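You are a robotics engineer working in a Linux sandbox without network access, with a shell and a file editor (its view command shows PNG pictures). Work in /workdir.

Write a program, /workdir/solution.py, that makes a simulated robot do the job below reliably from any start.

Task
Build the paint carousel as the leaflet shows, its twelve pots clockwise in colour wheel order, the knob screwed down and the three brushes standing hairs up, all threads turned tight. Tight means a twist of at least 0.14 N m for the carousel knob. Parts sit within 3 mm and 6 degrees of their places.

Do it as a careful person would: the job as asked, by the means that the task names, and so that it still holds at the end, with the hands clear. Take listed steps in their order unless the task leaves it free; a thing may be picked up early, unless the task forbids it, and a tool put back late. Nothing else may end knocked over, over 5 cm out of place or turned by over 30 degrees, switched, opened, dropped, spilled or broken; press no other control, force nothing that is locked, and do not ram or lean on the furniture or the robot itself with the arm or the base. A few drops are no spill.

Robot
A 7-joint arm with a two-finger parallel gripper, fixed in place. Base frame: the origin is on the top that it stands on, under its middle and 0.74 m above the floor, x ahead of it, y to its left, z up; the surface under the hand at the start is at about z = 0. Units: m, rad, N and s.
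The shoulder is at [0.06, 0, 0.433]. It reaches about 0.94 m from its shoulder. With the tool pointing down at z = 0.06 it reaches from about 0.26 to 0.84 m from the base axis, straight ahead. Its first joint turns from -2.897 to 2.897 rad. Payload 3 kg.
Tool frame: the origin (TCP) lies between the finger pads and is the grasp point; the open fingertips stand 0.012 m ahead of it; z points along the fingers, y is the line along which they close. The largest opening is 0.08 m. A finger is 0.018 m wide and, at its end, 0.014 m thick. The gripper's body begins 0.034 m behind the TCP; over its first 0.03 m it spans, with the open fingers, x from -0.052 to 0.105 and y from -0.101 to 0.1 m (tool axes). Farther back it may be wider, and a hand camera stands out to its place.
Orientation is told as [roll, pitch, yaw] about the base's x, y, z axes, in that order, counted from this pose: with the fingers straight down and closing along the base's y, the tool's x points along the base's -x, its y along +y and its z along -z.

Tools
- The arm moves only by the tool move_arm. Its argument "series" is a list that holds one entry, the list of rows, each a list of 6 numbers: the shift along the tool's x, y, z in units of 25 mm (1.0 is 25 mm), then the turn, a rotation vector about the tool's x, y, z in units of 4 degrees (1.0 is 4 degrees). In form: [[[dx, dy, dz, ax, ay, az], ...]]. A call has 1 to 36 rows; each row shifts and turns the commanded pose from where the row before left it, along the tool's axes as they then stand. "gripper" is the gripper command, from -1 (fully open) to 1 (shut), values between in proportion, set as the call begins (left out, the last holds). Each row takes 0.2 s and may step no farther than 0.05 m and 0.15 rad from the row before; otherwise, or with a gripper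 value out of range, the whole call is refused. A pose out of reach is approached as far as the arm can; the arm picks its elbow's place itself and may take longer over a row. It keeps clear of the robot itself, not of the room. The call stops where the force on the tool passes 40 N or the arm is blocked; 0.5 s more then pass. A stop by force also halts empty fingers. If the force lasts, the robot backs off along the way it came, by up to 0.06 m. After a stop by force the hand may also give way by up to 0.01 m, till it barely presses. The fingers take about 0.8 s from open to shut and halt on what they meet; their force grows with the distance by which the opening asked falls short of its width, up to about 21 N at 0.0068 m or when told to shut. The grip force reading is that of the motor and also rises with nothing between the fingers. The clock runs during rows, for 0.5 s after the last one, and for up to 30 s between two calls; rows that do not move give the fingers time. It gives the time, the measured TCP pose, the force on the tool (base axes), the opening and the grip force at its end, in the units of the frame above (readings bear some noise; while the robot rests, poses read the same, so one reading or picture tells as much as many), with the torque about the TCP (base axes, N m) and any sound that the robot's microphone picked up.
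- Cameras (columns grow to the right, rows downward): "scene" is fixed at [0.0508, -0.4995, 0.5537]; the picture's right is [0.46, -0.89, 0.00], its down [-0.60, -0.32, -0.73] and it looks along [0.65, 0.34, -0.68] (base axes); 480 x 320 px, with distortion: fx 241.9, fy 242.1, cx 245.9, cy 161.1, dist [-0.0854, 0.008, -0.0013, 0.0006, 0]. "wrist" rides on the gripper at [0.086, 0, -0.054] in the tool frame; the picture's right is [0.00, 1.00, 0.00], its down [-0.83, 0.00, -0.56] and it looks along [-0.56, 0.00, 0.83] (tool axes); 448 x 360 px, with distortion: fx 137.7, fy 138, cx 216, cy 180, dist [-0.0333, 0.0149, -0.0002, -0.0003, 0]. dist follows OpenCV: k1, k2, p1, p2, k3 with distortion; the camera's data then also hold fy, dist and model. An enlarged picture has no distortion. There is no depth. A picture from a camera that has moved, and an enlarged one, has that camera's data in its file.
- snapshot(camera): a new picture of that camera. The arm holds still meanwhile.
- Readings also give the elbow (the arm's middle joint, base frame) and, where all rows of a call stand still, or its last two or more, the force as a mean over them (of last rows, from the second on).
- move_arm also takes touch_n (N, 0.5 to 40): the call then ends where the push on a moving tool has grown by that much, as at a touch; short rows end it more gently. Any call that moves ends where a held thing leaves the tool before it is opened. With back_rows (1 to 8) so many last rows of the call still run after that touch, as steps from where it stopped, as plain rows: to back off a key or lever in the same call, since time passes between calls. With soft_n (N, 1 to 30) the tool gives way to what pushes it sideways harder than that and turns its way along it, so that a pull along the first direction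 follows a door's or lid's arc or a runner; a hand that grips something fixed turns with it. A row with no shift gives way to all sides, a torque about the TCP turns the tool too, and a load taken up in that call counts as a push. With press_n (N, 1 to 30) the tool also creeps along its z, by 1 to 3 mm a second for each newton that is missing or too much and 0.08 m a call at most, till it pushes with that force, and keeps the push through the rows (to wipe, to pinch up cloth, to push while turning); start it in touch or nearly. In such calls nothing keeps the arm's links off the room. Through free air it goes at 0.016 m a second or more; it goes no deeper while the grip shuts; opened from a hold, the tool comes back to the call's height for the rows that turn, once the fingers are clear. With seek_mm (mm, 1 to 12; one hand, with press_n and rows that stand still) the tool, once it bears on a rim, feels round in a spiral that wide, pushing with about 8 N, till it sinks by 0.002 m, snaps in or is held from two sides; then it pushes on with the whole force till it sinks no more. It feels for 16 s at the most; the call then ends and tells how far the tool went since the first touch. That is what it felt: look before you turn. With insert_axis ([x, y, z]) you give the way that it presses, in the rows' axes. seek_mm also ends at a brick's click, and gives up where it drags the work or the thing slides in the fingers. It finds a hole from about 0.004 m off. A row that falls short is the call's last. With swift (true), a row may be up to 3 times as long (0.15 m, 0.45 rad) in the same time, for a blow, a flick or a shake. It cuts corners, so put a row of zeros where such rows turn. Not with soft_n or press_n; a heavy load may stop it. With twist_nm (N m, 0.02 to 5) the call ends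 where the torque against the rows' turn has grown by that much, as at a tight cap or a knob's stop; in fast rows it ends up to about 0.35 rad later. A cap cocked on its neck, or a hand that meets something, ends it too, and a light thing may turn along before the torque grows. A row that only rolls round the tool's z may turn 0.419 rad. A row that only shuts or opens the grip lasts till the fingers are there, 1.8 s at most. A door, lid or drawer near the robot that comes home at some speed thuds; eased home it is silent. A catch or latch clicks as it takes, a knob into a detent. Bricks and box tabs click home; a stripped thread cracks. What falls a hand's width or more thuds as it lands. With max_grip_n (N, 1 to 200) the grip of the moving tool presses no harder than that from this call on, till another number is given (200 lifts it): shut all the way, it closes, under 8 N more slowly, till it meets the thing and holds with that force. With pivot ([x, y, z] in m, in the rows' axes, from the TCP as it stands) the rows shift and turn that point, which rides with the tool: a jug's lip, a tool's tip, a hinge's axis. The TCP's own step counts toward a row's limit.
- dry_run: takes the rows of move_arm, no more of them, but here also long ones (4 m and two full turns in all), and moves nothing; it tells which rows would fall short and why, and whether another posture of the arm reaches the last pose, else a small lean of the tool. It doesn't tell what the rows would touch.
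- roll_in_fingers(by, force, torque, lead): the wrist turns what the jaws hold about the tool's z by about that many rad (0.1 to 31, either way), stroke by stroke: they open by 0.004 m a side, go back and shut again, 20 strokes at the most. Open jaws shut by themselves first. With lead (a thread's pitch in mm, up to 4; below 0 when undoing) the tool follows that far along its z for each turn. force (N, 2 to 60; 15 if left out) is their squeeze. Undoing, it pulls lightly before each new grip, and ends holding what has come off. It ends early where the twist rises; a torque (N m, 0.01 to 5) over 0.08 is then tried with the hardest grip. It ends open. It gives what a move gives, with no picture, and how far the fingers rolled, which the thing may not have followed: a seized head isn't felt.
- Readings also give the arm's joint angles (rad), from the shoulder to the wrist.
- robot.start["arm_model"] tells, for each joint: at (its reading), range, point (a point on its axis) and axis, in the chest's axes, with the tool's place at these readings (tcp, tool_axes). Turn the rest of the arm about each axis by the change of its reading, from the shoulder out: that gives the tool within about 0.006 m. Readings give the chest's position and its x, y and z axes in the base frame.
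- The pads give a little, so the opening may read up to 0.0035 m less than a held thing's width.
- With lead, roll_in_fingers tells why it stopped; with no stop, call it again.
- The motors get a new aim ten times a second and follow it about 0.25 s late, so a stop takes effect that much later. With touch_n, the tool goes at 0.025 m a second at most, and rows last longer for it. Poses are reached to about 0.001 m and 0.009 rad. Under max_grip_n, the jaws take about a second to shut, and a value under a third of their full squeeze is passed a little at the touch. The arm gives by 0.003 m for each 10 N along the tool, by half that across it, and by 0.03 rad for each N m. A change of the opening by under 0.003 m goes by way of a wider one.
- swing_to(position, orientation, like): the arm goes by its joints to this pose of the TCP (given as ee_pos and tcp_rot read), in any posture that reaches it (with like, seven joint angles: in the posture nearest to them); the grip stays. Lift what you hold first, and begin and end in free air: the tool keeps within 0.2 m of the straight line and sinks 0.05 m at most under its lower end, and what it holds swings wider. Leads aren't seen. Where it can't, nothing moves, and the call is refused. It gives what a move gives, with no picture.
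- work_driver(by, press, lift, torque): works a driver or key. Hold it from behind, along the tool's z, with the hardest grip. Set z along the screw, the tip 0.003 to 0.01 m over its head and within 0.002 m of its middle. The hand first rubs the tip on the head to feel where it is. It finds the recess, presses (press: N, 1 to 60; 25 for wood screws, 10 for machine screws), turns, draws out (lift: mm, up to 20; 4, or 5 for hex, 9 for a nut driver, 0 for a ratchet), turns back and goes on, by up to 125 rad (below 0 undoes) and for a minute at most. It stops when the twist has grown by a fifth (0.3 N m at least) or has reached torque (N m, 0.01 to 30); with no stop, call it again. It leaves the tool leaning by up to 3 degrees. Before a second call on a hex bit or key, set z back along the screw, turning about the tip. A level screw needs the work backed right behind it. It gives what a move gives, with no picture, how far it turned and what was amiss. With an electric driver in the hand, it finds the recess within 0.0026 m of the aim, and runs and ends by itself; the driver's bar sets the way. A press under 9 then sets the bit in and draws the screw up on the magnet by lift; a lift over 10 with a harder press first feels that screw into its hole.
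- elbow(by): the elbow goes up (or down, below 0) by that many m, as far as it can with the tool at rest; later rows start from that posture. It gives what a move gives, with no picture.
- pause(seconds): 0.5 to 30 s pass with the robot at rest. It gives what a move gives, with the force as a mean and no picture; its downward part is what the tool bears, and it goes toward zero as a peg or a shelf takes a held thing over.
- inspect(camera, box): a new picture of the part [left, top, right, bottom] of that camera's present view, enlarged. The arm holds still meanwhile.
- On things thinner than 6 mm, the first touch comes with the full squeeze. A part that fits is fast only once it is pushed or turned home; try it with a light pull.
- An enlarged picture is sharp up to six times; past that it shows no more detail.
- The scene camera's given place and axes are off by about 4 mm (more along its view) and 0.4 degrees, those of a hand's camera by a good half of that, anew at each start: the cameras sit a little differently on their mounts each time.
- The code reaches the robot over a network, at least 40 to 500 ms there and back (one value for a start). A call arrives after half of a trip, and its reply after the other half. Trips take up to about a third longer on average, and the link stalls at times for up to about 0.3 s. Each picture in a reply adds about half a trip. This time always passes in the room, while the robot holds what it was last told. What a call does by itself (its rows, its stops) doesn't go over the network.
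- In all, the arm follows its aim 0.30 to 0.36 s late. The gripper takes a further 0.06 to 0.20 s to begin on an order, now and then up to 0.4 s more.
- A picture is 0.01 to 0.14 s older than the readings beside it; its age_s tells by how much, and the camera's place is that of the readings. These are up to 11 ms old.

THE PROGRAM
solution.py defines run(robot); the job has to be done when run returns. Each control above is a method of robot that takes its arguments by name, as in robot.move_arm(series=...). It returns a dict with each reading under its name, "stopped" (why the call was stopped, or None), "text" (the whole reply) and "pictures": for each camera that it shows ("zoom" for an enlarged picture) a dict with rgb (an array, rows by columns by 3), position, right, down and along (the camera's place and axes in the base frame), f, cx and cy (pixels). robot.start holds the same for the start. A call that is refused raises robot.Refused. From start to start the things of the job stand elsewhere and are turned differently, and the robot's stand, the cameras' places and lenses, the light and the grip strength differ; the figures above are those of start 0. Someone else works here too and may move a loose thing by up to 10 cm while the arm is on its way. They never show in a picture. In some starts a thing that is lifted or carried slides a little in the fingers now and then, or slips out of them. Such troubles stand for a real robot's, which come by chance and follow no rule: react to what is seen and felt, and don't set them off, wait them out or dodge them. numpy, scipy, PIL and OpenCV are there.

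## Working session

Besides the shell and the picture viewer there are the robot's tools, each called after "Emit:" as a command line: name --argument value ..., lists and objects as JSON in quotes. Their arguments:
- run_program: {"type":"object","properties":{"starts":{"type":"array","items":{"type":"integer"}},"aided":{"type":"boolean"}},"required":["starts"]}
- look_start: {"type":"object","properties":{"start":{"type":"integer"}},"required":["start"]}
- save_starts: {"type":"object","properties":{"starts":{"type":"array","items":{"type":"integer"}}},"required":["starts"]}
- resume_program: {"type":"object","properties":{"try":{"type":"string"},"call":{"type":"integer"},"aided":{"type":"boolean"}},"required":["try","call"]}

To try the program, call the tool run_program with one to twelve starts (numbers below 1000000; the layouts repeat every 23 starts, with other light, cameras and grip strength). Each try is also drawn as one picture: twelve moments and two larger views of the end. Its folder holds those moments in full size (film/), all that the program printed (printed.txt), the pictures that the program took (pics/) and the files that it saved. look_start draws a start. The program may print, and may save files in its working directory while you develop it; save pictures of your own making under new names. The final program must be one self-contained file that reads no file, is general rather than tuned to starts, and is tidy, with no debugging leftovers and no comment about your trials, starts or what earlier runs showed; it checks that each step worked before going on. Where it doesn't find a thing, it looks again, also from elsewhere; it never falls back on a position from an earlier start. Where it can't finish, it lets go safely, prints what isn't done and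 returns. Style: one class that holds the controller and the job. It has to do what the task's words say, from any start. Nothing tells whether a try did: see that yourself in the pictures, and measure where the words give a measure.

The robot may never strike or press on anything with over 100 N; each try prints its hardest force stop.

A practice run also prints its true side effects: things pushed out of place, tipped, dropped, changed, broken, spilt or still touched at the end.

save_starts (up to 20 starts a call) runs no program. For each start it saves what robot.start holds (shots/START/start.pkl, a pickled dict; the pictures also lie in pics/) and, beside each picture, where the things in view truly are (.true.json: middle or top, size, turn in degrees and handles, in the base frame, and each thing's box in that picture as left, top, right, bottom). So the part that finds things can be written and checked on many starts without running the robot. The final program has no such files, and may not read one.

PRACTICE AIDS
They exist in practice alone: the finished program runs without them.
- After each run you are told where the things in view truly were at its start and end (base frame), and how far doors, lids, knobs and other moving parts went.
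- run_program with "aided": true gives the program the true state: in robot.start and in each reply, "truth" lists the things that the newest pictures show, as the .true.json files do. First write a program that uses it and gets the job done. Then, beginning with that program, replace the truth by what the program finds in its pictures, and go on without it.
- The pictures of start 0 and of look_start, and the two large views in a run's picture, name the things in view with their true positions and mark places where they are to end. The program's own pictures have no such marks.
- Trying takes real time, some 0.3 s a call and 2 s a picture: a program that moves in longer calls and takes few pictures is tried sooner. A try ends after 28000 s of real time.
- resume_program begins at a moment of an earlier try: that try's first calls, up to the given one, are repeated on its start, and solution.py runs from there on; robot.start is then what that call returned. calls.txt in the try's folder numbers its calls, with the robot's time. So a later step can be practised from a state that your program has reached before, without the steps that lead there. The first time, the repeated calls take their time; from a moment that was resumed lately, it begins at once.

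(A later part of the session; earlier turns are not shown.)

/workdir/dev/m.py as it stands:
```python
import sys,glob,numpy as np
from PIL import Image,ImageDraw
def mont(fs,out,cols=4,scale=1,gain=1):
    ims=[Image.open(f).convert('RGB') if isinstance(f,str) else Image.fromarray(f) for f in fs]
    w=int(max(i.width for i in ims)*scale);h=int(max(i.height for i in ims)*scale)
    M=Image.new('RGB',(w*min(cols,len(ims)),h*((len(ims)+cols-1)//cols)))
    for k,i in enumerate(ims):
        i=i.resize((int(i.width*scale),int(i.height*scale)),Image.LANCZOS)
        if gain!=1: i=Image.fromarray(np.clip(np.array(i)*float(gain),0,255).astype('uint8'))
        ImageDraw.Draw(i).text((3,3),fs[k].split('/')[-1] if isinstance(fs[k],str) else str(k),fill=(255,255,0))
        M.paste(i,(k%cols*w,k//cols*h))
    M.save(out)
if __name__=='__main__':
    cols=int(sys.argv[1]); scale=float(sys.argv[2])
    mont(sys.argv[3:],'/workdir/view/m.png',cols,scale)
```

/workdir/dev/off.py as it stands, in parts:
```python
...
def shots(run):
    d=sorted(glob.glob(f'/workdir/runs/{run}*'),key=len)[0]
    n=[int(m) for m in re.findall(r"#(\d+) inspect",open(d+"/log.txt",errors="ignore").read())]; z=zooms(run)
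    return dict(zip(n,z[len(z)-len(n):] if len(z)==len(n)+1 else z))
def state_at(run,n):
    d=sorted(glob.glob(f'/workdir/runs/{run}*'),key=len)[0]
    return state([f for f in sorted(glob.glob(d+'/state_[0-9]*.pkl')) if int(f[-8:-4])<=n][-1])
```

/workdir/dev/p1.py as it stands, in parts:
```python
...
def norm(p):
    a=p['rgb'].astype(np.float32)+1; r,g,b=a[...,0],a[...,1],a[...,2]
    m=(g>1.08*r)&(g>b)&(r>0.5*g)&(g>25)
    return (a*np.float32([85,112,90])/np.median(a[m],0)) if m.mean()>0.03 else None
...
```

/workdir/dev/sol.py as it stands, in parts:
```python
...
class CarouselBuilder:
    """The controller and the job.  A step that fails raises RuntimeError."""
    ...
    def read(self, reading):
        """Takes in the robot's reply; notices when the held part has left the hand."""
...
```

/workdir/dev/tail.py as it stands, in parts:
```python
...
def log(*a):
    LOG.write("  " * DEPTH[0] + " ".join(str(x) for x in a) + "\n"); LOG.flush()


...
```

View /workdir/view/m.png

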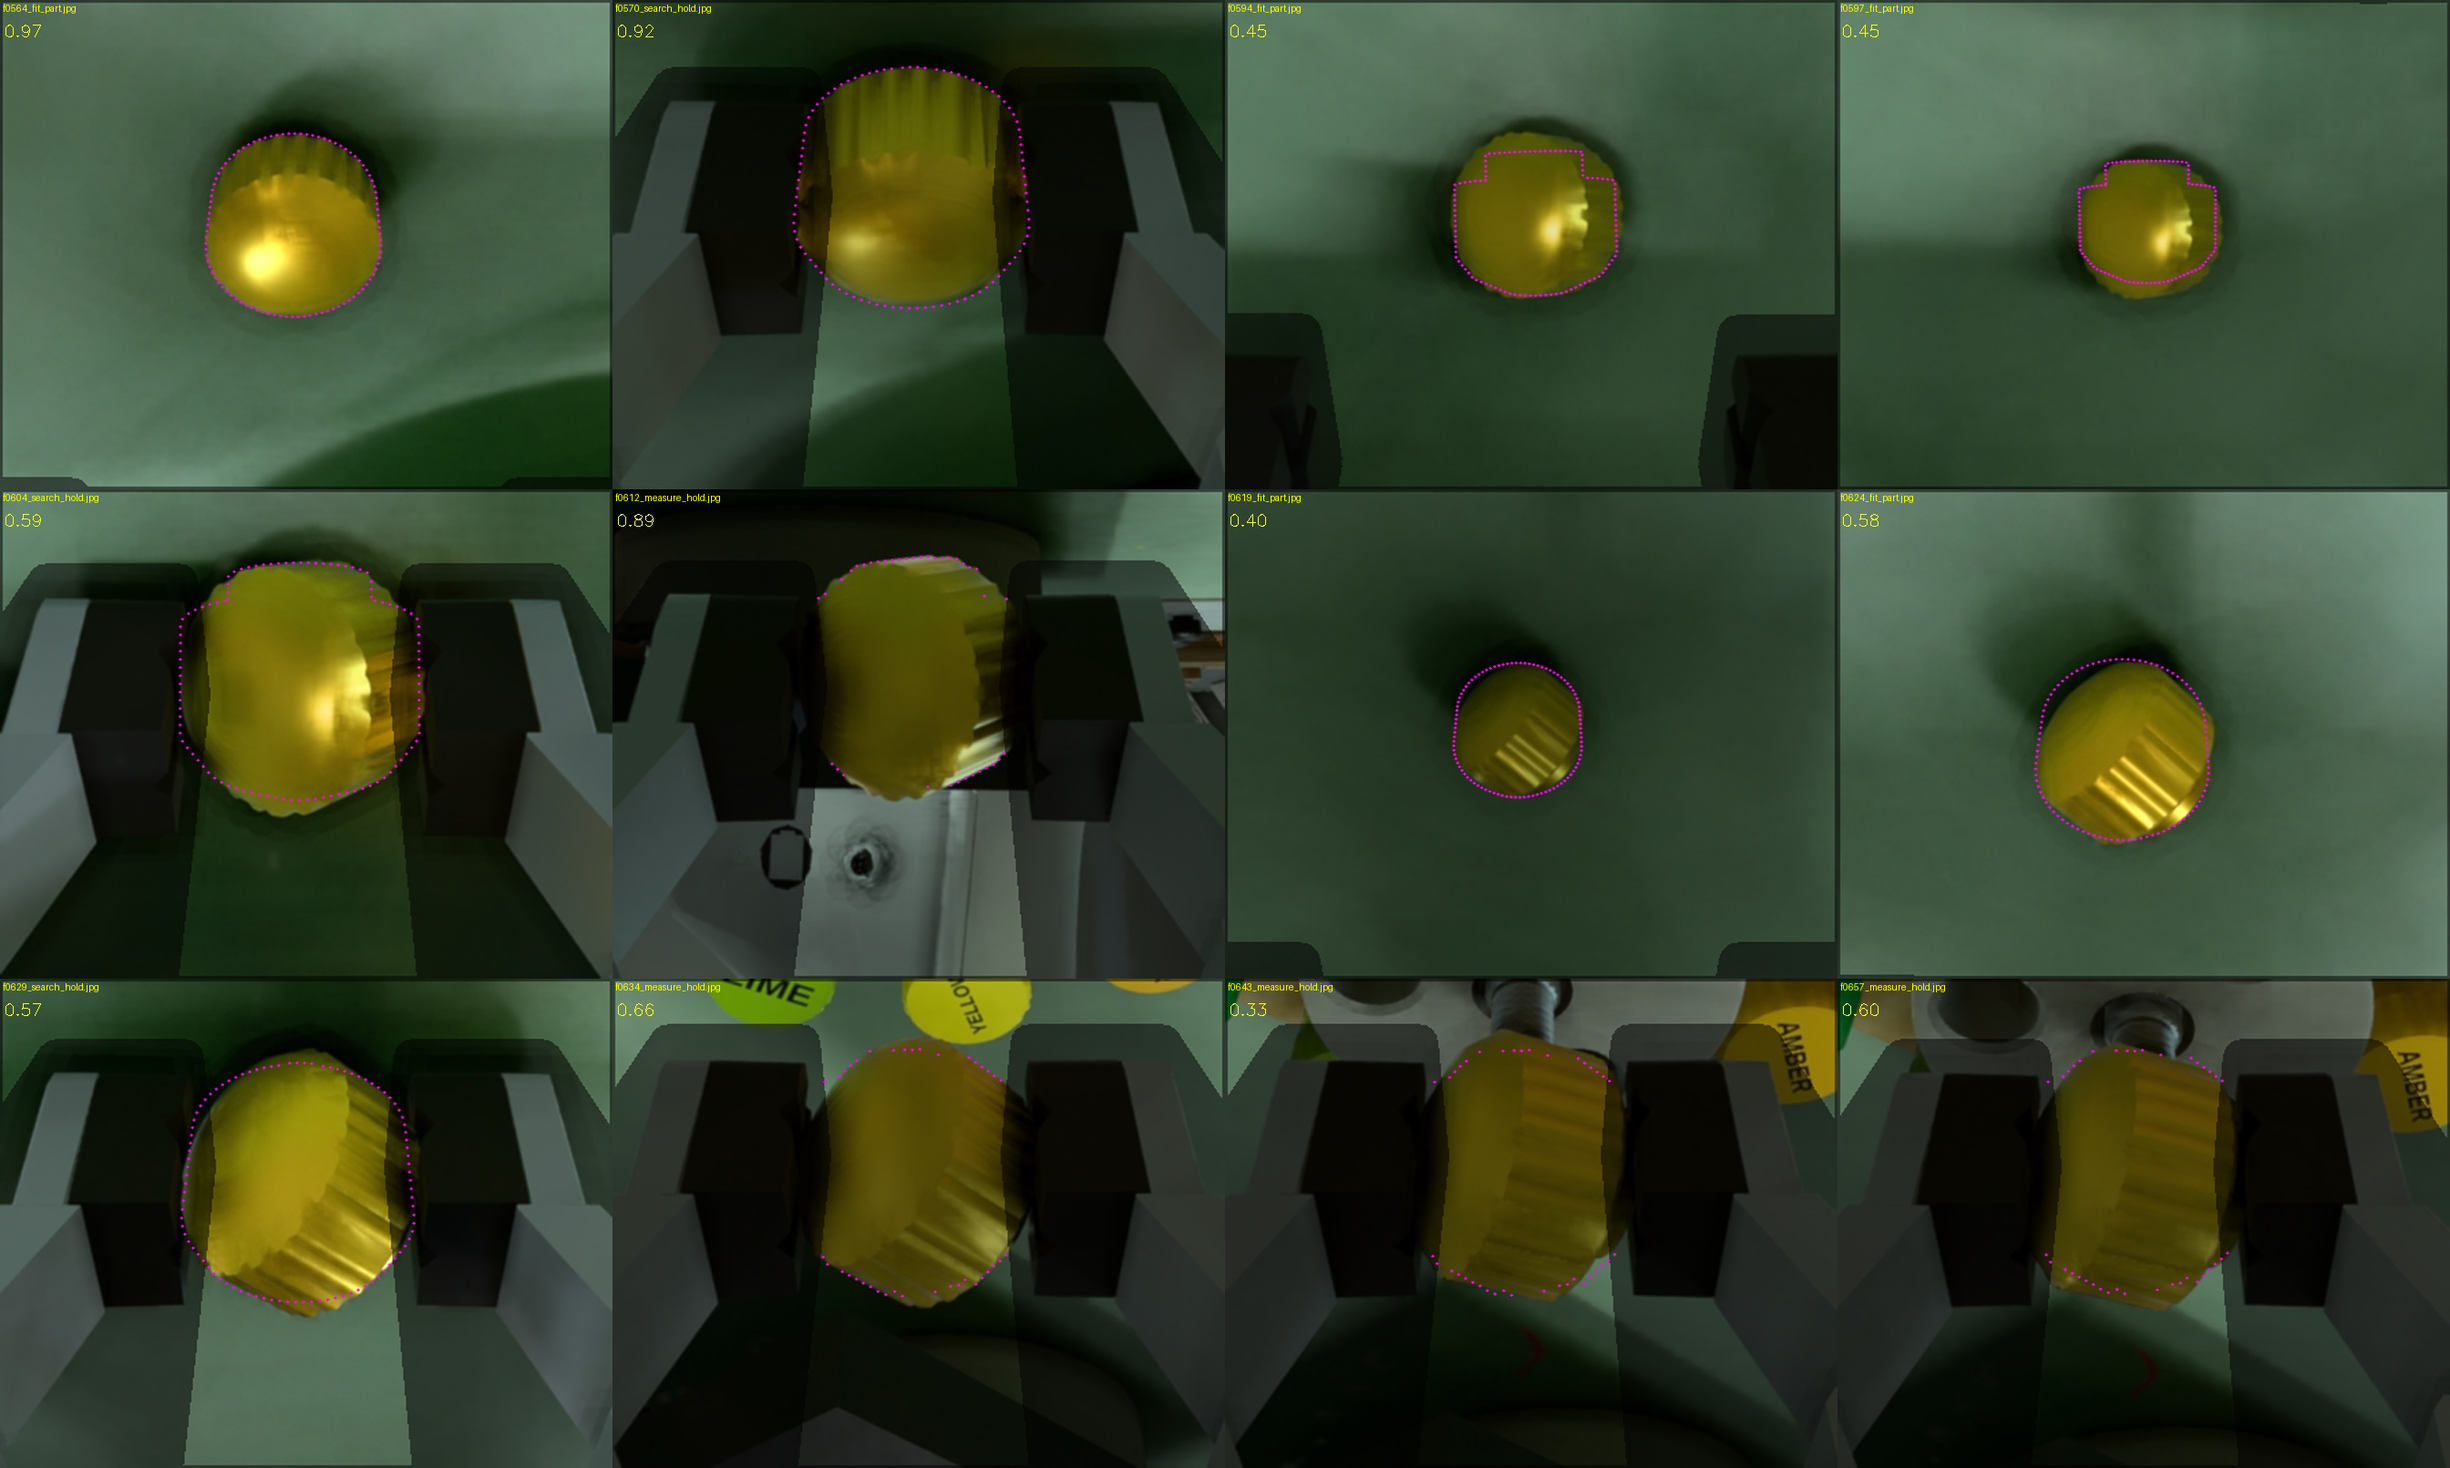

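```bash
cd /workdir; sed -n 90,170p src/40_measure.py; sed -n 215,232p src/40_measure.py; sed -n 300,402p src/40_measure.py; grep -n -A22 "^def stance" src/20_geometry.py; cat dev/off.py
```

```text
    def colour_share(self, view, part, turn, shifts):
        """For each shift of a part, how much of its upper side shows the part's colour there."""
        form, up, colour = part.shape, turn[2], part.colour
        if abs(up[2]) > (.99 if part.kind == "brush" else .7):
            patch = np.vstack([circle([0, 0, form.face[1] * (up[2] > 0)], form.face[0] * share,
                                      np.arange(count) * 2 * np.pi / count) for share, count in ((.5, 8), (.8, 16))])
        else:
            length, colour = (HANDLE.length, HANDLE.colour) if part.kind == "brush" else (form.height, colour)
            patch = np.vstack([circle([0, 0, z], form.grip[0], np.arctan2(up[1], up[0]) + np.array([-.5, 0, .5]))
                               for z in length * np.array([.06, .12, .3, .5, .7, .78, .86, .94])])
        pixels = np.float32(self.project(view, shifts[:, None] + patch @ turn.T))
        match = colour_match(cv2.cvtColor(view.rgb, cv2.COLOR_RGB2HSV), colour)
        match, visible = (cv2.remap(layer, pixels, None, cv2.INTER_NEAREST) for layer in (match, view.clear))
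        return (match * visible).sum(1) / np.maximum(visible.sum(1), 10)

    def outline_in(self, view, part):
        """A part's outline in a view, in its own frame; of a standing brush, the upper end alone."""
        turn, shift = part_frame(part)
        points, tangents = outline(part.shape, (self.eye(view)[0] - shift) @ turn)
        shown = points[:, 2] >= (.08 if part.kind == "brush" and not part.tilt else -1)
        return points[shown], tangents[shown]

    def slide_onto(self, views, part, window):
        """The part, shifted within a window to where edges and colour fit it best, with that score."""
        turn, shift = part_frame(part)
        steps = np.mgrid[-window:window:21j, -window:window:21j, :1].reshape(3, -1).T
        scores = 1
        for view in views:
            points, tangents = self.outline_in(view, part)
            colour = self.colour_share(view, part, turn, shift + steps)
            scores *= (colour > .3) * np.minimum(colour, .8) * self.edge_score(
                view, points @ turn.T + (shift + steps)[:, None], tangents @ turn.T, window / 10)
        return changed(part, xy=part.xy + steps[np.argmax(scores), :2], score=scores.max())

    def fit_part(self, views, part, reach, free):
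        """The part as it best meets the edges, with its support; unless free, height and tilt are kept."""
        form, (turn, shift) = part.shape, part_frame(part)
        half = np.array([0, 0, form.height / 2])

        def place(x):
            turned = Rotation.from_rotvec(x[3:]).as_matrix() @ turn
            return turned, shift + turn @ half + x[:3] - turned @ half

        spread = [1, 1, .001, .03, .03, .03] if free else [1, 1, 1e-7, 1e-6, 1e-6, .05 if part.tilt else 1e-6]
        x, support = self.fit(views, [self.outline_in(view, part) for view in views], place, np.zeros(6),
                              (reach,) * (1 + 2 * free) + (.001, .0005), spread)
        turned, moved = place(x)
        found = changed(part, xy=part.xy + x[:2], facing=np.arctan2(turned[1, 2], turned[0, 2]), score=support)
        if free:
            tilt = np.arccos(turned[2, 2].clip(-1, 1))
            z = moved[2] - stance(form, found.xy, 0, tilt)[1][2]
            square = round(tilt / (np.pi / 2)) * np.pi / 2
            found.tilt = square if abs(tilt - square) * max(form.radius, form.height / 2) < .002 else tilt
            found.z = part.z if z < part.z + .003 else z
        return found

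    def locate(self, views, guesses, window=.012, free=False):
        """The best of some guesses at how a part stands or lies, made exact; None if none shows."""
        guesses = sorted((self.slide_onto(views, guess, window) for guess in guesses), key=lambda guess: -guess.score)
        found = [self.fit_part(views, guess, max(window / 8, .0015), free) for guess in guesses[:6] if guess.score > 0]
        return max((part for part in found if part.score > .35), key=lambda part: part.score, default=None)

    @staticmethod
    def adopt(part, found):
        """Takes a measured place as the part's own."""
        part.xy, part.z, part.tilt, part.facing, part.state = found.xy, found.z, found.tilt, found.facing, "loose"
        if part.z == part.shape.rest > 0 and not part.tilt:
            part.home = part.xy

    def sharpen(self, views, part, window=.012):
        """The part as measured in the view that shows it best; None if it does not show there."""
        def quality(view):
            point = np.r_[part.xy, part.z + part.shape.face[1]]
            column, row = np.int32(self.project(view, point))
            shown = 0 <= row < len(view.clear) and 0 <= column < view.clear.shape[1] and view.clear[row, column]
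            return shown * view.f / np.linalg.norm(point - view.position)**3

        return self.locate([max(views, key=quality)], [part], window)

    def calibrate(self):
    def follow_moves(self):
        """Looks round, and goes after any standing part that seems moved; True if the hand did go."""
        view = self.snap()
        self.hide_tall(view)
        middle, went = view.position[:2], False
        near = [part for part in self.standing() if np.linalg.norm(part.xy - middle) < .4 and part.z < .02]
        for name, xy in self.find_parts([view], near, (middle - .3, middle + .3), .6).items():
            part = self.parts[name]
            if (.015 < np.linalg.norm(xy - part.xy) < .15
                    and self.colour_share(view, part, np.eye(3), np.r_[part.xy, part.z][None]) < .3):
                self.look_down(xy, .3)
                close = self.snap(np.c_[[xy, part.xy], [part.z] * 2], part.shape.radius + .04)
                self.hide_tall(close)
                self.adopt(part, self.locate([close], [changed(part, xy=xy), part], .024) or part)
                went = True
        return went

    def hide_fixtures(self, view):
        xy, support = self.fit([view], [(points, tangents)], lambda x: (np.eye(3), np.r_[x, 0]), rough[:2],
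                               (.0005, .0005))
        return xy if support > .5 else None

    def measure_part(self, part):
        """Measures a part afresh: from where the hand waits over it or, failing that, from above."""
        turn, shift = part_frame(part)
        points = skin(part.shape) @ turn.T + shift
        points = points[points[:, 2] > points[:, 2].max() - .07]
        for from_above, least in ((False, .52), (True, 0)):
            if from_above:
                self.look_down(part.xy, points[:, 2].max() + .17, .2, .06)
            view = self.snap(points, .016)
            view.range = np.linalg.norm(points - view.position, axis=1).max()
            if part.z < .02:
                self.hide_tall(view)
            found = self.locate([view], [part])
            if found and found.score > least:
                again = self.locate([view], [found])
                self.adopt(part, again if again and again.score > found.score - .05 else found)
                return
        part.state = "lost"
        raise RuntimeError(f"the {part.name} is not where it was")

    def view_held(self):
        """An enlarged picture of the held part, and a rule that gives its turn and shift for a hold."""
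        part = self.held
        core = np.linalg.norm(skin(part.shape)[:, :2], axis=1) < .05
        view = self.snap(self.load()[core] @ self.axes.T + self.tcp, .014 if part.kind == "brush" else .009)
        tool = view.axes.T @ CAMERA_AXES
        tcp, tool = view.position - tool @ CAMERA, self.axes

        def place(x):
            turn = tool @ tool_axes(0., x[3]).T
            return turn, tcp - turn @ x[:3]

        return view, place

    def learn_hold(self, resting):
        """Finds where a freshly gripped part is in the hand, and where exactly its edges show.

        If it does not show well where it still rests, that is left for later.
        """
        view, place = self.view_held()
        hold, (eye, axes) = self.hold, self.eye(view)
        x = np.r_[hold.offset, hold.lean]
        for _ in range(1 if resting else 2):
            turn, shift = place(x)
            points, tangents = outline(self.held.shape, (eye - shift) @ turn)
            x, support = self.search_hold(view, place, (points, tangents), x, resting)
        if resting and support < .45:
            return
        if support < .3:
            raise RuntimeError(f"the {self.held.name} does not sit properly in the hand")
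        turn, shift = place(x)
        points = points @ turn.T + shift
        depth = (points - eye) @ axes[2] / view.f
        edge = self.edges(view, points, tangents @ turn.T, max(2., round(.0006 / depth.mean())))
        points += (edge.offsets * depth)[:, None] * edge.normals @ axes[:2]
        self.hold = changed(hold, offset=x[:3], lean=x[3],
                            outline=(((points - shift) @ turn)[edge.weights > .5], tangents[edge.weights > .5]))

    def search_hold(self, view, place, shown, start, resting=False):
        """The offset and lean, near a start, at which the held part's outline meets its edges; and the support.

        While the part still rests on something, its height and tilt are known; once lifted, it tends to sink.
        """
        def doubt(change):
            return np.abs(change) @ [4, 60, 4, .2] + 40 * np.maximum(-change[..., 2], 0) * (not resting)

        if resting:
            level = np.array([np.cos(self.hold.tilt), 0, np.sin(self.hold.tilt), 0])
            changes, spread = np.outer(np.arange(-.004, .0041, .0005), level), np.abs(level) / 1e3 + [0, .0003, 0, 0]
        else:
            tilt = .4 * (self.held.kind in ("pot", "turntable"))
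            changes = np.mgrid[-.009:.0121:.001, :1, -.006:.0121:.002, -tilt:tilt + .001:.08].reshape(4, -1).T
            spread = np.array([.003, .0003, .001, .01 if tilt else 1e-4])
        turns, shifts = map(np.array, zip(*map(place, start + changes)))
        turns = turns.transpose(0, 2, 1)
        scores = self.edge_score(view, shown[0] @ turns + shifts[:, None], shown[1] @ turns, .0007) - doubt(changes)
        fits = [self.fit([view], [shown], place, start + change, (.001, .0005, .0005), spread + 1e-6)
                for change in changes[np.argsort(-scores)[:5]]]
        return max(fits, key=lambda fit: fit[1] - 2 * doubt(fit[0] - start))

    def measure_hold(self):
        """Measures how the held part now sits between the fingers; True if it has slid."""
        if self.held.kind == "brush":
            return self.measure_brush()
        if self.hold.outline is None:
            self.learn_hold(False)
            return True
        view, place = self.view_held()
        start = np.r_[self.hold.offset, self.hold.lean]
        x, support = self.fit([view], [self.hold.outline], place, start, (.0005,), (1, 1, 1e-7, 1e-6))
        if support > .7 and np.linalg.norm(x - start) < .0005:
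            return False
        x, support = self.search_hold(view, place, self.hold.outline, start)
        if support < .4:
            raise RuntimeError(f"the {self.held.name} does not sit properly in the hand")
        self.hold = changed(self.hold, offset=x[:3], lean=x[3])
        return np.linalg.norm((x - start) * [1, 1, 1, self.held.shape.height / 2]) > .0007

    def measure_brush(self):
33:def stance(form, xy, z, tilt=0., facing=0.):
34-    """Turn and shift of a part with its middle over xy, its lowest point at z and its top tilted toward facing."""
35-    turn = Rotation.from_euler("yz", [tilt, facing]).as_matrix()
36-    lowest = min(height * np.cos(tilt) - radius * abs(np.sin(tilt))
37-                 for piece in form.pieces for radius, height in piece)
38-    return turn, np.r_[xy - turn[:2, 2] * form.height / 2, z - lowest]
39-
40-
41-def part_frame(part):
42-    return stance(part.shape, part.xy, part.z, part.tilt, part.facing)
43-
44-
45-def skin(form):
46-    """Points on a part's surface, in its own frame."""
47-    return np.vstack([circle([0, 0, z], radius, np.linspace(0, 2 * np.pi, int(8 + 500 * radius), endpoint=False))
48-                      for radius, z0, z1 in form.solids for z in np.linspace(z0, z1, int(2 + 60 * (z1 - z0)))])
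49-
50-
51-def grip_poses(form, hold, xy, z, yaws):
52-    """The hand's poses, one for each yaw, when it holds a part that is at this place.
53-
54-    A hold has the TCP's offset in the part's frame, the hand's lean at which the part is upright,
55-    the tilt that the part has, or is to have, toward the hand's yaw, that yaw if it is not free,
import sys,glob,json,pickle,numpy as np,cv2
sys.path.insert(0,'/workdir/dev')
import sol
from sol import *
from m import mont
from types import SimpleNamespace as NS
np.set_printoptions(precision=4,suppress=True,linewidth=200)
def pic(f):
    j=json.load(open(f[:-4]+'.json')); j['rgb']=cv2.imread(f)[...,::-1].copy(); return j
def fresh(s):
    st=pickle.load(open(f'/workdir/shots/{s}/start.pkl','rb')); return sol.CarouselBuilder(NS(start=st))
def state(f):
    c=CarouselBuilder.__new__(CarouselBuilder); c.__dict__.update(pickle.load(open(f,'rb')))
    for p in c.parts.values(): p.shape=SHAPES[p.kind]
    return c
def zooms(run): return sorted(glob.glob(sorted(glob.glob(f'/workdir/runs/{run}*'),key=len)[0]+'/pics/*zoom.png'),key=lambda f:int(f.split('/')[-1].split('_')[0]))
import re
def shots(run):
    d=sorted(glob.glob(f'/workdir/runs/{run}*'),key=len)[0]
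    n=[int(m) for m in re.findall(r"#(\d+) inspect",open(d+"/log.txt",errors="ignore").read())]; z=zooms(run)
    return dict(zip(n,z[len(z)-len(n):] if len(z)==len(n)+1 else z))
def state_at(run,n):
    d=sorted(glob.glob(f'/workdir/runs/{run}*'),key=len)[0]
    return state([f for f in sorted(glob.glob(d+'/state_[0-9]*.pkl')) if int(f[-8:-4])<=n][-1])
```

```bash
cd /workdir; for k in knob sleeve block washer; do echo $k; grep -a -h "< locate $k@" runs/04[4-7]_*/log.txt | sed 's/.* z\([0-9.]*\) t\([0-9.]*\) f[-0-9.]* s\([0-9.]*\).*/z\1 t\2 \3/' | awk '{a[substr($1,1,5)" "$2]=a[substr($1,1,5)" "$2]" "$3} END{for(k in a) print k, a[k]}' | python -c "
import sys
for l in sys.stdin:
    p=l.split(); v=sorted(map(float,p[2:])); print('  ',p[0],p[1],len(v),v[:10],'med',v[len(v)//2])"; done; cat > dev/t1.py <<'E'
from off import *
R='047_start222'; S=shots(R); c=state_at(R,586); part=c.parts['knob']
import inspect
print(inspect.getsource(sol.CarouselBuilder.snap)); print(inspect.getsource(sol.CarouselBuilder.blobs)); print(inspect.getsource(sol.CarouselBuilder.view))
E
cd dev; python t1.py
```

```text
knob
   z0.00 t0.00 138 [0.4, 0.41, 0.41, 0.42, 0.43, 0.43, 0.44, 0.47, 0.47, 0.47] med 0.86
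   z0.00 t1.39 3 [0.41, 0.45, 0.45] med 0.45
   z0.13 t0.00 32 [0.72, 0.73, 0.74, 0.76, 0.77, 0.77, 0.78, 0.79, 0.79, 0.79] med 0.85
   z0.03 t1.57 2 [0.36, 0.38] med 0.38
   z0.04 t1.57 2 [0.37, 0.87] med 0.87
sleeve
   z0.07 t0.00 23 [0.61, 0.63, 0.65, 0.66, 0.67, 0.69, 0.71, 0.72, 0.75, 0.78] med 0.8
   z0.00 t0.00 142 [0.35, 0.35, 0.38, 0.39, 0.4, 0.4, 0.42, 0.43, 0.46, 0.54] med 0.89
block
   z0.09 t0.00 23 [0.83, 0.86, 0.86, 0.87, 0.88, 0.88, 0.89, 0.89, 0.9, 0.9] med 0.9
   z0.00 t0.00 108 [0.58, 0.58, 0.6, 0.62, 0.62, 0.62, 0.64, 0.66, 0.67, 0.68] med 0.89
washer
   z0.00 t0.00 12 [0.6, 0.62, 0.63, 0.66, 0.66, 0.7, 0.73, 0.76, 0.78, 0.82] med 0.73
   z0.02 t0.00 24 [0.51, 0.53, 0.55, 0.59, 0.6, 0.62, 0.63, 0.64, 0.65, 0.66] med 0.68
   z0.01 t0.00 102 [0.58, 0.66, 0.67, 0.67, 0.71, 0.72, 0.73, 0.74, 0.74, 0.74] med 0.86
    def snap(self, points=None, margin=0.):
        """A wrist picture, enlarged about these points and a margin round them, or of the whole view."""
        size, optics = np.array([448, 360]), self.optics
        low, half = np.zeros(2), size / 2
        if points is not None:
            local = ((np.atleast_2d(points) - self.tcp) @ self.axes - CAMERA) @ CAMERA_AXES.T
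            depth = np.maximum(local[:, 2:], .02)
            pixels = local[:, :2] / depth * optics["f"] + [optics["cx"], optics["cy"]]
            room = margin * np.linalg.norm(local, axis=1, keepdims=True) / depth**2 * optics["f"]
            first, last = np.clip((pixels - room).min(0), 0, size), np.clip((pixels + room).max(0), 0, size)
            half = size / 2 * np.clip(((last - first) / size).max(), 1 / 6, 1)
            low = np.clip((first + last) / 2 - half, 0, size - 2 * half)
        box = [int(round(edge)) for edge in (*low, *(low + 2 * half))]
        return self.make_view(self.robot.inspect(camera="wrist", box=box)["pictures"]["zoom"])

    def blobs(self, views, part, height, bounds, cell=.002):
        """Middles and long directions of the patches that have a part's colour, the likeliest first."""
        chart, form = self.chart(views, height, *bounds, cell), part.shape
        colour = HANDLE.colour if part.kind == "brush" else part.colour
        mask = np.uint8((colour_match(chart.hsv, colour) > .5) & self.on_table(chart.xy))
        for operation, size in ((cv2.MORPH_CLOSE, .004), (cv2.MORPH_OPEN, .004),
                                (cv2.MORPH_CLOSE, min(form.height / 2, .024))):
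            mask = cv2.morphologyEx(mask, operation, np.ones((int(size / cell) | 1,) * 2))
        count, labels = cv2.connectedComponents(mask)
        found = []
        for label in range(1, count):
            points = chart.xy[labels == label].astype(float)
            share = len(points) * cell**2 / (form.radius * max(1.4 * form.height, 3 * form.radius))
            if .2 < share < 6:
                middle, long_axis = points.mean(0), np.linalg.eigh(np.cov(points.T))[1][:, 1]
                cost = abs(np.log(share)) + (0 if part.xy is None else 3 * np.linalg.norm(middle - part.xy))
                found.append(Record(xy=middle, angle=np.arctan2(*long_axis[::-1]), cost=cost))
        return sorted(found, key=lambda blob: blob.cost)
Traceback (most recent call last):
  File "/workdir/dev/t1.py", line 4, in <module>
    print(inspect.getsource(sol.CarouselBuilder.snap)); print(inspect.getsource(sol.CarouselBuilder.blobs)); print(inspect.getsource(sol.CarouselBuilder.view))
                                                                                                                                     ^^^^^^^^^^^^^^^^^^^^^^^^
AttributeError: type object 'CarouselBuilder' has no attribute 'view'
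```

```bash
cd /workdir; grep -a -B12 "< locate knob@.* t0.00 .* s0.[3-6]" runs/04[4-7]_*/log.txt | grep -a "> measure_part\|> sits\|> sharpen\|> find_all\|< locate knob@.* s0.[3-6]" | cut -c1-140 | head -50; L=runs/047_start222/log.txt; n=$(grep -a -n "s0.87" $L | grep knob | tail -1 | cut -d: -f1); sed -n "$((n-20)),\$p" $L | cut -c1-170 | head -60
```

```text
runs/044_start200/log.txt:        < locate knob@[0.2841 0.3422] z0.0000 t0.00 f-3.01 s0.42  
runs/044_start201/log.txt:        < locate knob@[0.4482 0.4391] z0.0000 t0.00 f-1.26 s0.59  
runs/044_start201/log.txt:        < locate knob@[0.4491 0.441 ] z0.0000 t0.00 f-1.50 s0.56  
runs/044_start202/log.txt:        < locate knob@[0.5907 0.1745] z0.0000 t0.00 f-2.27 s0.59  
runs/044_start202/log.txt:        < locate knob@[0.5894 0.1758] z0.0000 t0.00 f3.04 s0.56  
runs/044_start203/log.txt:        < locate knob@[0.1808 0.2866] z0.0000 t0.00 f2.62 s0.66  
runs/044_start203/log.txt:        < locate knob@[0.1824 0.2874] z0.0000 t0.00 f2.59 s0.67  
runs/044_start204/log.txt:        < locate knob@[0.2745 0.1226] z0.0000 t0.00 f0.23 s0.66  
runs/044_start204/log.txt:        < locate knob@[0.2722 0.12  ] z0.0000 t0.00 f-0.75 s0.61  
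runs/044_start206/log.txt:        < locate knob@[0.3922 0.4978] z0.0000 t0.00 f-2.75 s0.43  
runs/044_start206/log.txt:        < locate knob@[0.3902 0.4972] z0.0000 t0.00 f-2.96 s0.47  
runs/044_start207/log.txt:        < locate knob@[0.4691 0.2284] z0.0000 t0.00 f-3.14 s0.60  
runs/044_start207/log.txt:        < locate knob@[0.471  0.2266] z0.0000 t0.00 f-3.02 s0.57  
runs/044_start208/log.txt:        < locate knob@[0.2514 0.3743] z0.0000 t0.00 f-2.02 s0.67  
runs/044_start209/log.txt:        < locate knob@[0.5019 0.4509] z0.0000 t0.00 f-1.07 s0.52  
runs/044_start209/log.txt:        < locate knob@[0.4989 0.4515] z0.0000 t0.00 f-2.18 s0.44  
runs/044_start211/log.txt:        < locate knob@[ 0.1517 -0.2088] z0.0000 t0.00 f-1.37 s0.49  
runs/044_start211/log.txt:        < locate knob@[ 0.1548 -0.212 ] z0.0000 t0.00 f-1.64 s0.54  
runs/044_start211/log.txt-          > sits knob [ 0.188 -0.276] 0.0000 0.0080
runs/044_start211/log.txt:            < locate knob@[ 0.189  -0.2775] z0.0000 t0.00 f-2.13 s0.59  
runs/047_start212/log.txt:        < locate knob@[0.3468 0.4359] z0.0000 t0.00 f-2.56 s0.47  
runs/047_start213/log.txt:        < locate knob@[0.6105 0.2716] z0.0000 t0.00 f2.10 s0.48  
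runs/047_start213/log.txt:        < locate knob@[0.6127 0.2735] z0.0000 t0.00 f2.16 s0.55  
runs/047_start216/log.txt:        < locate knob@[0.5024 0.1797] z0.0000 t0.00 f0.70 s0.58  
runs/047_start216/log.txt:        < locate knob@[0.5047 0.1796] z0.0000 t0.00 f0.53 s0.52  
runs/047_start216/log.txt:                < locate knob@[0.5078 0.181 ] z0.0000 t0.00 f2.28 s0.69  
runs/047_start217/log.txt:        < locate knob@[0.173  0.5467] z0.0000 t0.00 f-0.76 s0.52  
runs/047_start218/log.txt:        < locate knob@[0.4411 0.3915] z0.0000 t0.00 f-2.65 s0.65  
runs/047_start218/log.txt:        < locate knob@[0.4407 0.3895] z0.0000 t0.00 f-2.02 s0.66  
runs/047_start219/log.txt:        < locate knob@[0.4229 0.1116] z0.0000 t0.00 f2.67 s0.60  
runs/047_start219/log.txt:        < locate knob@[0.4223 0.1116] z0.0000 t0.00 f2.99 s0.64  
runs/047_start219/log.txt:        < locate knob@[0.4231 0.1109] z0.0000 t0.00 f2.63 s0.41  
runs/047_start219/log.txt:        < locate knob@[0.4231 0.1108] z0.0000 t0.00 f2.79 s0.50  
runs/047_start220/log.txt:                < locate knob@[0.4682 0.1157] z0.0000 t0.00 f-2.21 s0.43  
runs/047_start221/log.txt:        < locate knob@[0.3606 0.3043] z0.0000 t0.00 f-2.73 s0.66  
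runs/047_start222/log.txt:        < locate knob@[0.1757 0.3834] z0.0000 t0.00 f-3.14 s0.64  
runs/047_start222/log.txt-          > sits knob [0.1   0.384] 0.0000 0.0080
runs/047_start222/log.txt:            < locate knob@[0.0967 0.3797] z0.0000 t0.00 f-3.10 s0.40  
runs/047_start222/log.txt-        > measure_part knob
runs/047_start222/log.txt:          < locate knob@[0.0964 0.3804] z0.0000 t0.00 f-0.57 s0.58  
runs/047_start222/log.txt:          < locate knob@[0.0966 0.3803] z0.0000 t0.00 f-0.89 s0.56  
runs/047_start232/log.txt:        < locate knob@[0.4983 0.45  ] z0.0000 t0.00 f-0.99 s0.41  
runs/047_start232/log.txt:        < locate knob@[0.4997 0.4525] z0.0000 t0.00 f-0.89 s0.47  
            #830 move_arm t=1431 rows=3 {} [0.4211, 0.3997, 0.1897] F [0.2, -0.3, 0.9] T [0.01, 0.0, 0.01] w 0.0402 0.2  
            #831 move_arm t=1433 rows=7 {} [0.3104, 0.4754, 0.1888] F [-0.2, 0.2, -0.3] T [0.04, 0.0, 0.03] w 0.0402 0.0  
            #832 move_arm t=1435 rows=4 {} [0.308, 0.4742, 0.1284] F [-0.6, -0.2, 0.1] T [0.01, 0.0, 0.03] w 0.0402 0.0  
        #833 inspect [172, 110, 258, 179]
        > blobs [view] knob 0.0501 [[0.3288 0.4128],[0.403 0.487]] 0.0010
        < blobs [rec]  
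        > look_down [0.3853 0.4545] 0.2072 0 0.1100
          > travel [0.4093 0.4559 0.1532 3.1995 0.    ] [[arr(3, 5),arr(6, 5),[[0.4093 0.4559 0.1714 3.1995 0.    ]
 [0.4093 0.4559 0.1532 3.1995 0.    ]]],[ 0.9172  0.4598  0.      2.1282  0.      0.5535 -2.2824]]
            #834 move_arm t=1437 rows=4 {} [0.3081, 0.4745, 0.1891] F [-0.1, 0.3, 0.4] T [0.0, 0.02, 0.04] w 0.0402 0.0  
            #835 move_arm t=1439 rows=7 {} [0.4114, 0.4571, 0.1896] F [0.3, 0.9, -0.9] T [-0.01, 0.02, -0.04] w 0.0402 0.2  
            #836 move_arm t=1440 rows=3 {} [0.4087, 0.4556, 0.1543] F [-0.7, -0.7, -0.2] T [0.01, -0.02, -0.01] w 0.0402 0.1  
        #837 inspect [179, 151, 253, 211]
        > locate [view,view] [52] 0.0120 True
          fit fit_part [-0.0004  0.0002  0.0004 -0.0094 -0.0107 -0.0544] support 0.86
          fit fit_part [-0.0001  0.     -0.      0.0175  0.0044  0.0802] support 0.51
          fit fit_part [-0.0002  0.0006 -0.0001 -0.0666 -0.0051  0.1064] support 0.49
          fit fit_part [-0.0002  0.      0.0005  0.0053  0.0084 -0.0712] support 0.61
          fit fit_part [0.0005 0.0004 0.001  0.0621 0.005  0.5365] support 0.39
          fit fit_part [-0.0004  0.0002  0.0005 -0.0026 -0.0118  0.2047] support 0.87
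        < locate knob@[0.3861 0.4547] z0.0400 t1.57 f2.46 s0.87  
      < examine True  
    < find   cpu 4.8
  < step   cpu 4.8
  > step knob loose
    > mount knob
      > place_for knob
      < place_for [[0.3509 0.3902],0.1360,0.1470]  
      > take knob fn
        > plan_move knob [14] fn
      < take False  
      > move_aside knob
        > take knob fn
          > plan_move knob [14] fn
          > plan_tight knob fn
        < take False  
        > fetch knob [6]
          > plan_move knob [14] fn
        < fetch False  
      ! move_aside RuntimeError('the hand cannot get at the knob')
    ! mount RuntimeError('the hand cannot get at the knob')
  ! step RuntimeError('the hand cannot get at the knob')
  > let_go
    #838 move_arm t=1450 rows=36 {touch_n:10.0000} [0.4074, 0.4565, 0.3252] F [-0.9, 0.1, -0.1] T [-0.03, -0.01, -0.03] w 0.0402 0.0  
    #839 move_arm t=1452 rows=2 {touch_n:10.0000} [0.4095, 0.4556, 0.3298] F [0.1, 0.1, -1.7] T [0.01, -0.01, -0.02] w 0.0402 0.1  
< build   cpu 73.0
cpu total 73
```

```bash
cd /workdir; python - <<'E'
import glob,re,numpy as np
for f in sorted(glob.glob('runs/04[0-7]_*/log.txt')):
    L=open(f,errors='ignore').read().split('\n'); foot=None; last=None
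    for i,l in enumerate(L):
        m=re.search(r'< measure_post +\[ *([-\d.]+) +([-\d.]+) *\]',l)
        if m: foot=np.array(list(map(float,m.groups())))
        m=re.search(r'#(\d+) move_arm t=(\d+) .*?\[([-\d.]+), ([-\d.]+), ([-\d.]+)\]',l)
        if m: last=np.array(list(map(float,m.groups()[2:])))
        m=re.search(r"^  ! (step|recover) RuntimeError\('the (.*) slipped",l)
        if m:
            ctx=[re.search(r'! (\w+)',x).group(1) for x in L[i-5:i] if re.search(r'^ +! ',x)]
            nxt=next((x.strip()[:70] for x in L[i:i+3000] if '< locate '+m.group(2)+'@' in x),'')
            print(f[5:17],m.group(2),ctx[0],'r %.3f z %.3f'%(np.linalg.norm(last[:2]-foot) if foot is not None else -1,last[2]),nxt)
E
grep -a -n -B14 "views of the brush block" runs/047_start219/log.txt runs/047_start221/log.txt | grep -a "fit\|disagree" | cut -c1-150 | head -30; sed -n '/def read_block/,/def read_brushes/p' src/40_measure.py
```

```text
044_start202 block take r 0.178 z 0.098 < locate block@[ 0.2879 -0.0151] z0.0000 t0.00 f1.87 s0.88
044_start203 washer take r 0.190 z 0.083 < locate washer@[0.1224 0.2722] z0.0000 t0.00 f-1.47 s0.78
044_start206 blue take r 0.157 z 0.104 < locate blue@[0.342 0.131] z0.0000 t0.00 f1.86 s0.71
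044_start207 amber take r 0.550 z 0.107 < locate amber@[ 0.2403 -0.4084] z0.0000 t0.00 f-1.21 s0.58
044_start207 lime take r 0.282 z 0.106 < locate lime@[0.3125 0.0301] z0.0000 t0.00 f-2.31 s0.79
044_start207 magenta travel r 0.448 z 0.246 < locate magenta@[ 0.4516 -0.3406] z0.0000 t1.57 f1.61 s0.71
044_start211 sleeve take r 0.201 z 0.084 < locate sleeve@[ 0.3887 -0.1597] z0.0000 t0.00 f-2.40 s0.93
046_start203 orange take r 0.133 z 0.106 < locate orange@[0.2865 0.2124] z0.0000 t0.00 f-2.38 s0.72
046_start203 indigo put_down r 0.325 z 0.164 < locate indigo@[0.6127 0.3603] z0.0000 t0.00 f-2.75 s0.83
047_start213 blue travel r 0.230 z 0.214 < locate blue@[ 0.3202 -0.0252] z0.0000 t0.00 f-0.25 s0.76
047_start213 indigo take r 0.181 z 0.106 < locate indigo@[ 0.4627 -0.0604] z0.0000 t0.00 f2.93 s0.45
047_start214 amber travel r 0.424 z 0.240 < locate amber@[ 0.2791 -0.2173] z0.0000 t1.57 f2.98 s0.85
047_start215 blue travel r 0.118 z 0.214 < locate blue@[0.3933 0.2254] z0.0000 t0.00 f-0.98 s0.80
047_start216 washer take r 0.244 z 0.035 < locate washer@[0.1726 0.1307] z0.0120 t0.00 f-2.57 s0.72
047_start216 blue take r 0.377 z 0.106 < locate blue@[0.5459 0.596 ] z0.0000 t0.00 f2.22 s0.84
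047_start216 violet travel r 0.215 z 0.162 < locate violet@[0.5898 0.3389] z0.0000 t0.00 f0.28 s0.62
047_start220 orange travel r 0.133 z 0.120 < locate orange@[0.4948 0.3256] z0.0000 t0.00 f-0.06 s0.77
047_start220 lime take r 0.509 z 0.106 < locate lime@[-0.2218  0.5587] z0.0000 t1.57 f-3.06 s0.71
047_start220 lime travel r 0.474 z 0.090 < locate lime@[-0.1764  0.4797] z0.0000 t1.57 f1.21 s0.93
047_start221 orange take r 0.251 z 0.107 < locate orange@[0.4023 0.2412] z0.0000 t0.00 f1.84 s0.76
047_start221 amber travel r 0.257 z 0.106 < locate amber@[0.3037 0.149 ] z0.0000 t0.00 f-0.79 s0.72
047_start221 teal take r 0.315 z 0.106 < locate teal@[ 0.3556 -0.1782] z0.0000 t0.00 f1.00 s0.50
047_start222 knob take r 0.174 z 0.083 < locate knob@[0.1792 0.3927] z0.0000 t1.39 f-2.99 s0.41
047_start232 magenta take r 0.156 z 0.106 < locate magenta@[0.5579 0.2924] z0.0000 t0.00 f0.95 s0.43
runs/047_start219/log.txt-140-        fit calibrate [ 0.2548 -0.104  -0.0012  0.0032 -0.0035 -0.0027 -0.0008 -0.    ] support 0.31
runs/047_start219/log.txt:141:      ! calibrate RuntimeError('the views of the brush block disagree')
runs/047_start219/log.txt:142:    ! get_bearings RuntimeError('the views of the brush block disagree')
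runs/047_start219/log.txt:143:  ! step RuntimeError('the views of the brush block disagree')
runs/047_start219/log.txt-306-        fit calibrate [ 0.2551 -0.1037 -0.0012  0.0031 -0.0036 -0.0009  0.0005 -0.    ] support 0.25
runs/047_start219/log.txt:307:      ! calibrate RuntimeError('the views of the brush block disagree')
runs/047_start219/log.txt:308:    ! get_bearings RuntimeError('the views of the brush block disagree')
runs/047_start219/log.txt:309:  ! step RuntimeError('the views of the brush block disagree')
runs/047_start221/log.txt-137-        fit calibrate [ 0.302  -0.0354 -0.0011 -0.0021  0.001   0.0019 -0.0053  0.    ] support 0.25
runs/047_start221/log.txt:138:      ! calibrate RuntimeError('the views of the brush block disagree')
runs/047_start221/log.txt:139:    ! get_bearings RuntimeError('the views of the brush block disagree')
runs/047_start221/log.txt:140:  ! step RuntimeError('the views of the brush block disagree')
    def read_block(self):
        """Looks down on the mounted block and finds its empty brush holes."""
        self.look_down(self.foot.xy, .3)
        view = self.snap(np.r_[self.foot.xy, BRUSH_HOLES.rim], .04)
        self.hide_brushes(view)
        steps = np.arange(3) * 2 * np.pi / 3
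        holes = ring_outline(circle([0, 0, BRUSH_HOLES.rim], BRUSH_HOLES.ring, steps), BRUSH_HOLES.radius)
        angle = self.fit_turned(view, holes, 2 * np.pi / 3)
        shown = joined(holes, ring_outline([[0, 0, BRUSH_HOLES.rim]], SHAPES["block"].radius))
        x, support = self.fit([view], [shown], lambda x: (turn_z(x[2]), np.r_[x[:2], 0]),
                              np.r_[self.foot.xy, angle])
        if support < .4 or np.linalg.norm(x[:2] - self.foot.xy) > .003:
            raise RuntimeError("the block's holes do not show")
        filled = [brush.xy for brush in self.brushes if brush.state == "mounted"]
        self.holes = [xy for xy in x[:2] + BRUSH_HOLES.ring * heading(x[2] + steps)
                      if all(np.linalg.norm(xy - other) > .015 for other in filled)]

    def read_brushes(self):
```

```bash
cd /workdir; sed -n '/def calibrate/,/def fit_leaflet/p' src/40_measure.py; sed -n 1,55p src/45_search.py; grep -a -h "fit calibrate" runs/04[4-7]_*/log.txt | awk '{print $NF}' | tr '\n' ' '; ls runs/047_start219/*calib* runs/047_start221/*calib*; grep -a "fit calibrate" runs/047_start2{19,21}/log.txt
```

```text
    def calibrate(self):
        """Finds the camera's offset on its mount from views all round the brush block."""
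        block, views, places = self.parts["block"], [], []
        for k, turn in enumerate(np.linspace(-1.5, 3.2, 6)):
            lean, height, back = (.35, .17, 0) if k % 2 else (0, .27, .1)
            try:
                self.look_down(block.xy, height, lean, back, turn)
            except RuntimeError:
                continue
            view = self.snap(np.r_[block.xy, .04], .05)
            found = self.find_parts([view], [block], (block.xy - .07, block.xy + .07))
            if found:
                views.append(view)
                places.append(found["block"])
        if len(views) < 4:
            raise RuntimeError("the brush block was not seen from enough sides")
        rim = ring_outline([[0, 0, block.shape.height]], block.shape.radius)
        x, support = self.fit(views, [rim] * len(views), lambda x: (np.eye(3), np.r_[x[:2], 0]),
                              np.r_[np.mean(places, 0), self.lens],
                              (.012, .008, .005, .003, .002, .001, .0005, .0005),
                              np.r_[1, 1, [.004] * 3, .006, .006, 1e-5], free_lens=True)
        if support < .4:
            raise RuntimeError("the views of the brush block disagree")
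        block.xy, self.lens = x[:2], x[2:]

    def fit_leaflet(self, views):

    # ------------------------------------------------------------ looking for parts

    def survey(self, radius=.35):
        """Sweeps the camera over the table from high up."""
        def station(side):
            return np.r_[WAIST + radius * heading(side), .5, side, .08]

        self.follow(self.within_reach(self.line(self.pose, np.r_[self.tcp[:2], .44, self.pose[3:]]))[0])
        views = []
        for direction in (-1, 1):
            side = 0 if direction < 0 else .45
            while abs(side) < 1.9:
                if self.walls:
                    try:
                        self.travel(station(side))
                    except RuntimeError:
                        break
                elif not self.follow(self.arc(self.pose, station(side), .04)):
                    break
                for box in ([0, 0, 448, 360], [122, 0, 310, 151], [142, 118, 290, 237]):
                    views.append(self.make_view(self.robot.inspect(camera="wrist", box=box)["pictures"]["zoom"]))
                green = is_table(views[-3].rgb[60:225])
                if (green[:, 250:] if direction > 0 else green[:, :182]).mean() < .04:
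                    break
                side += direction * .45
        return views

    def find_all(self, views):
        """Finds the rack and all parts as they stand before the work begins."""
        self.rack = None
        for part in self.parts.values():
            part.state, part.xy = "lost", None
        self.find_rack(views)
        parts = [part for part in self.parts.values() if part.kind != "brush"]
        for large in (True, False):
            group = [part for part in parts if (part.shape.radius > .027) == large]
            for name, xy in self.find_parts(views, group).items():
                guess = changed(self.parts[name], xy=xy)
                self.adopt(self.parts[name], name != "foot" and self.sharpen(views, guess) or guess)

    def get_bearings(self, attempt):
        """Maps the table, calibrates the camera, and maps it again with the calibrated camera."""
        views = self.survey((.35, .42)[attempt % 2])
        self.map_room(views)
        self.find_all(views)
        if "lost" in (self.foot.state, self.parts["block"].state) or not self.rack:
            raise RuntimeError("the foot, the brush block or the rack was not found")
        self.calibrate()
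        self.map_room(views)
        self.fit_leaflet(views)
        self.find_all(views)
        if self.foot.state == "loose":
            self.foot.state = "mounted"

0.69 0.88 0.75 0.72 0.88 0.75 0.78 0.78 0.88 0.81 0.69 0.69 0.56 0.91 0.88 0.81 0.81 0.78 0.81 0.31 0.25 0.69 0.72 0.25 0.81 0.84 0.88 runs/047_start219/log.txt:        fit calibrate [ 0.2548 -0.104  -0.0012  0.0032 -0.0035 -0.0027 -0.0008 -0.    ] support 0.31
runs/047_start219/log.txt:        fit calibrate [ 0.2551 -0.1037 -0.0012  0.0031 -0.0036 -0.0009  0.0005 -0.    ] support 0.25
runs/047_start219/log.txt:        fit calibrate [ 0.2549 -0.1039 -0.0014  0.003  -0.0035 -0.0018 -0.0018 -0.    ] support 0.69
runs/047_start221/log.txt:        fit calibrate [ 0.302  -0.0354 -0.0011 -0.0021  0.001   0.0019 -0.0053  0.    ] support 0.25
runs/047_start221/log.txt:        fit calibrate [ 0.3022 -0.0352 -0.0008 -0.0019  0.0011  0.0013 -0.0026  0.    ] support 0.81ls: cannot access 'runs/047_start219/*calib*': No such file or directory
ls: cannot access 'runs/047_start221/*calib*': No such file or directory
```

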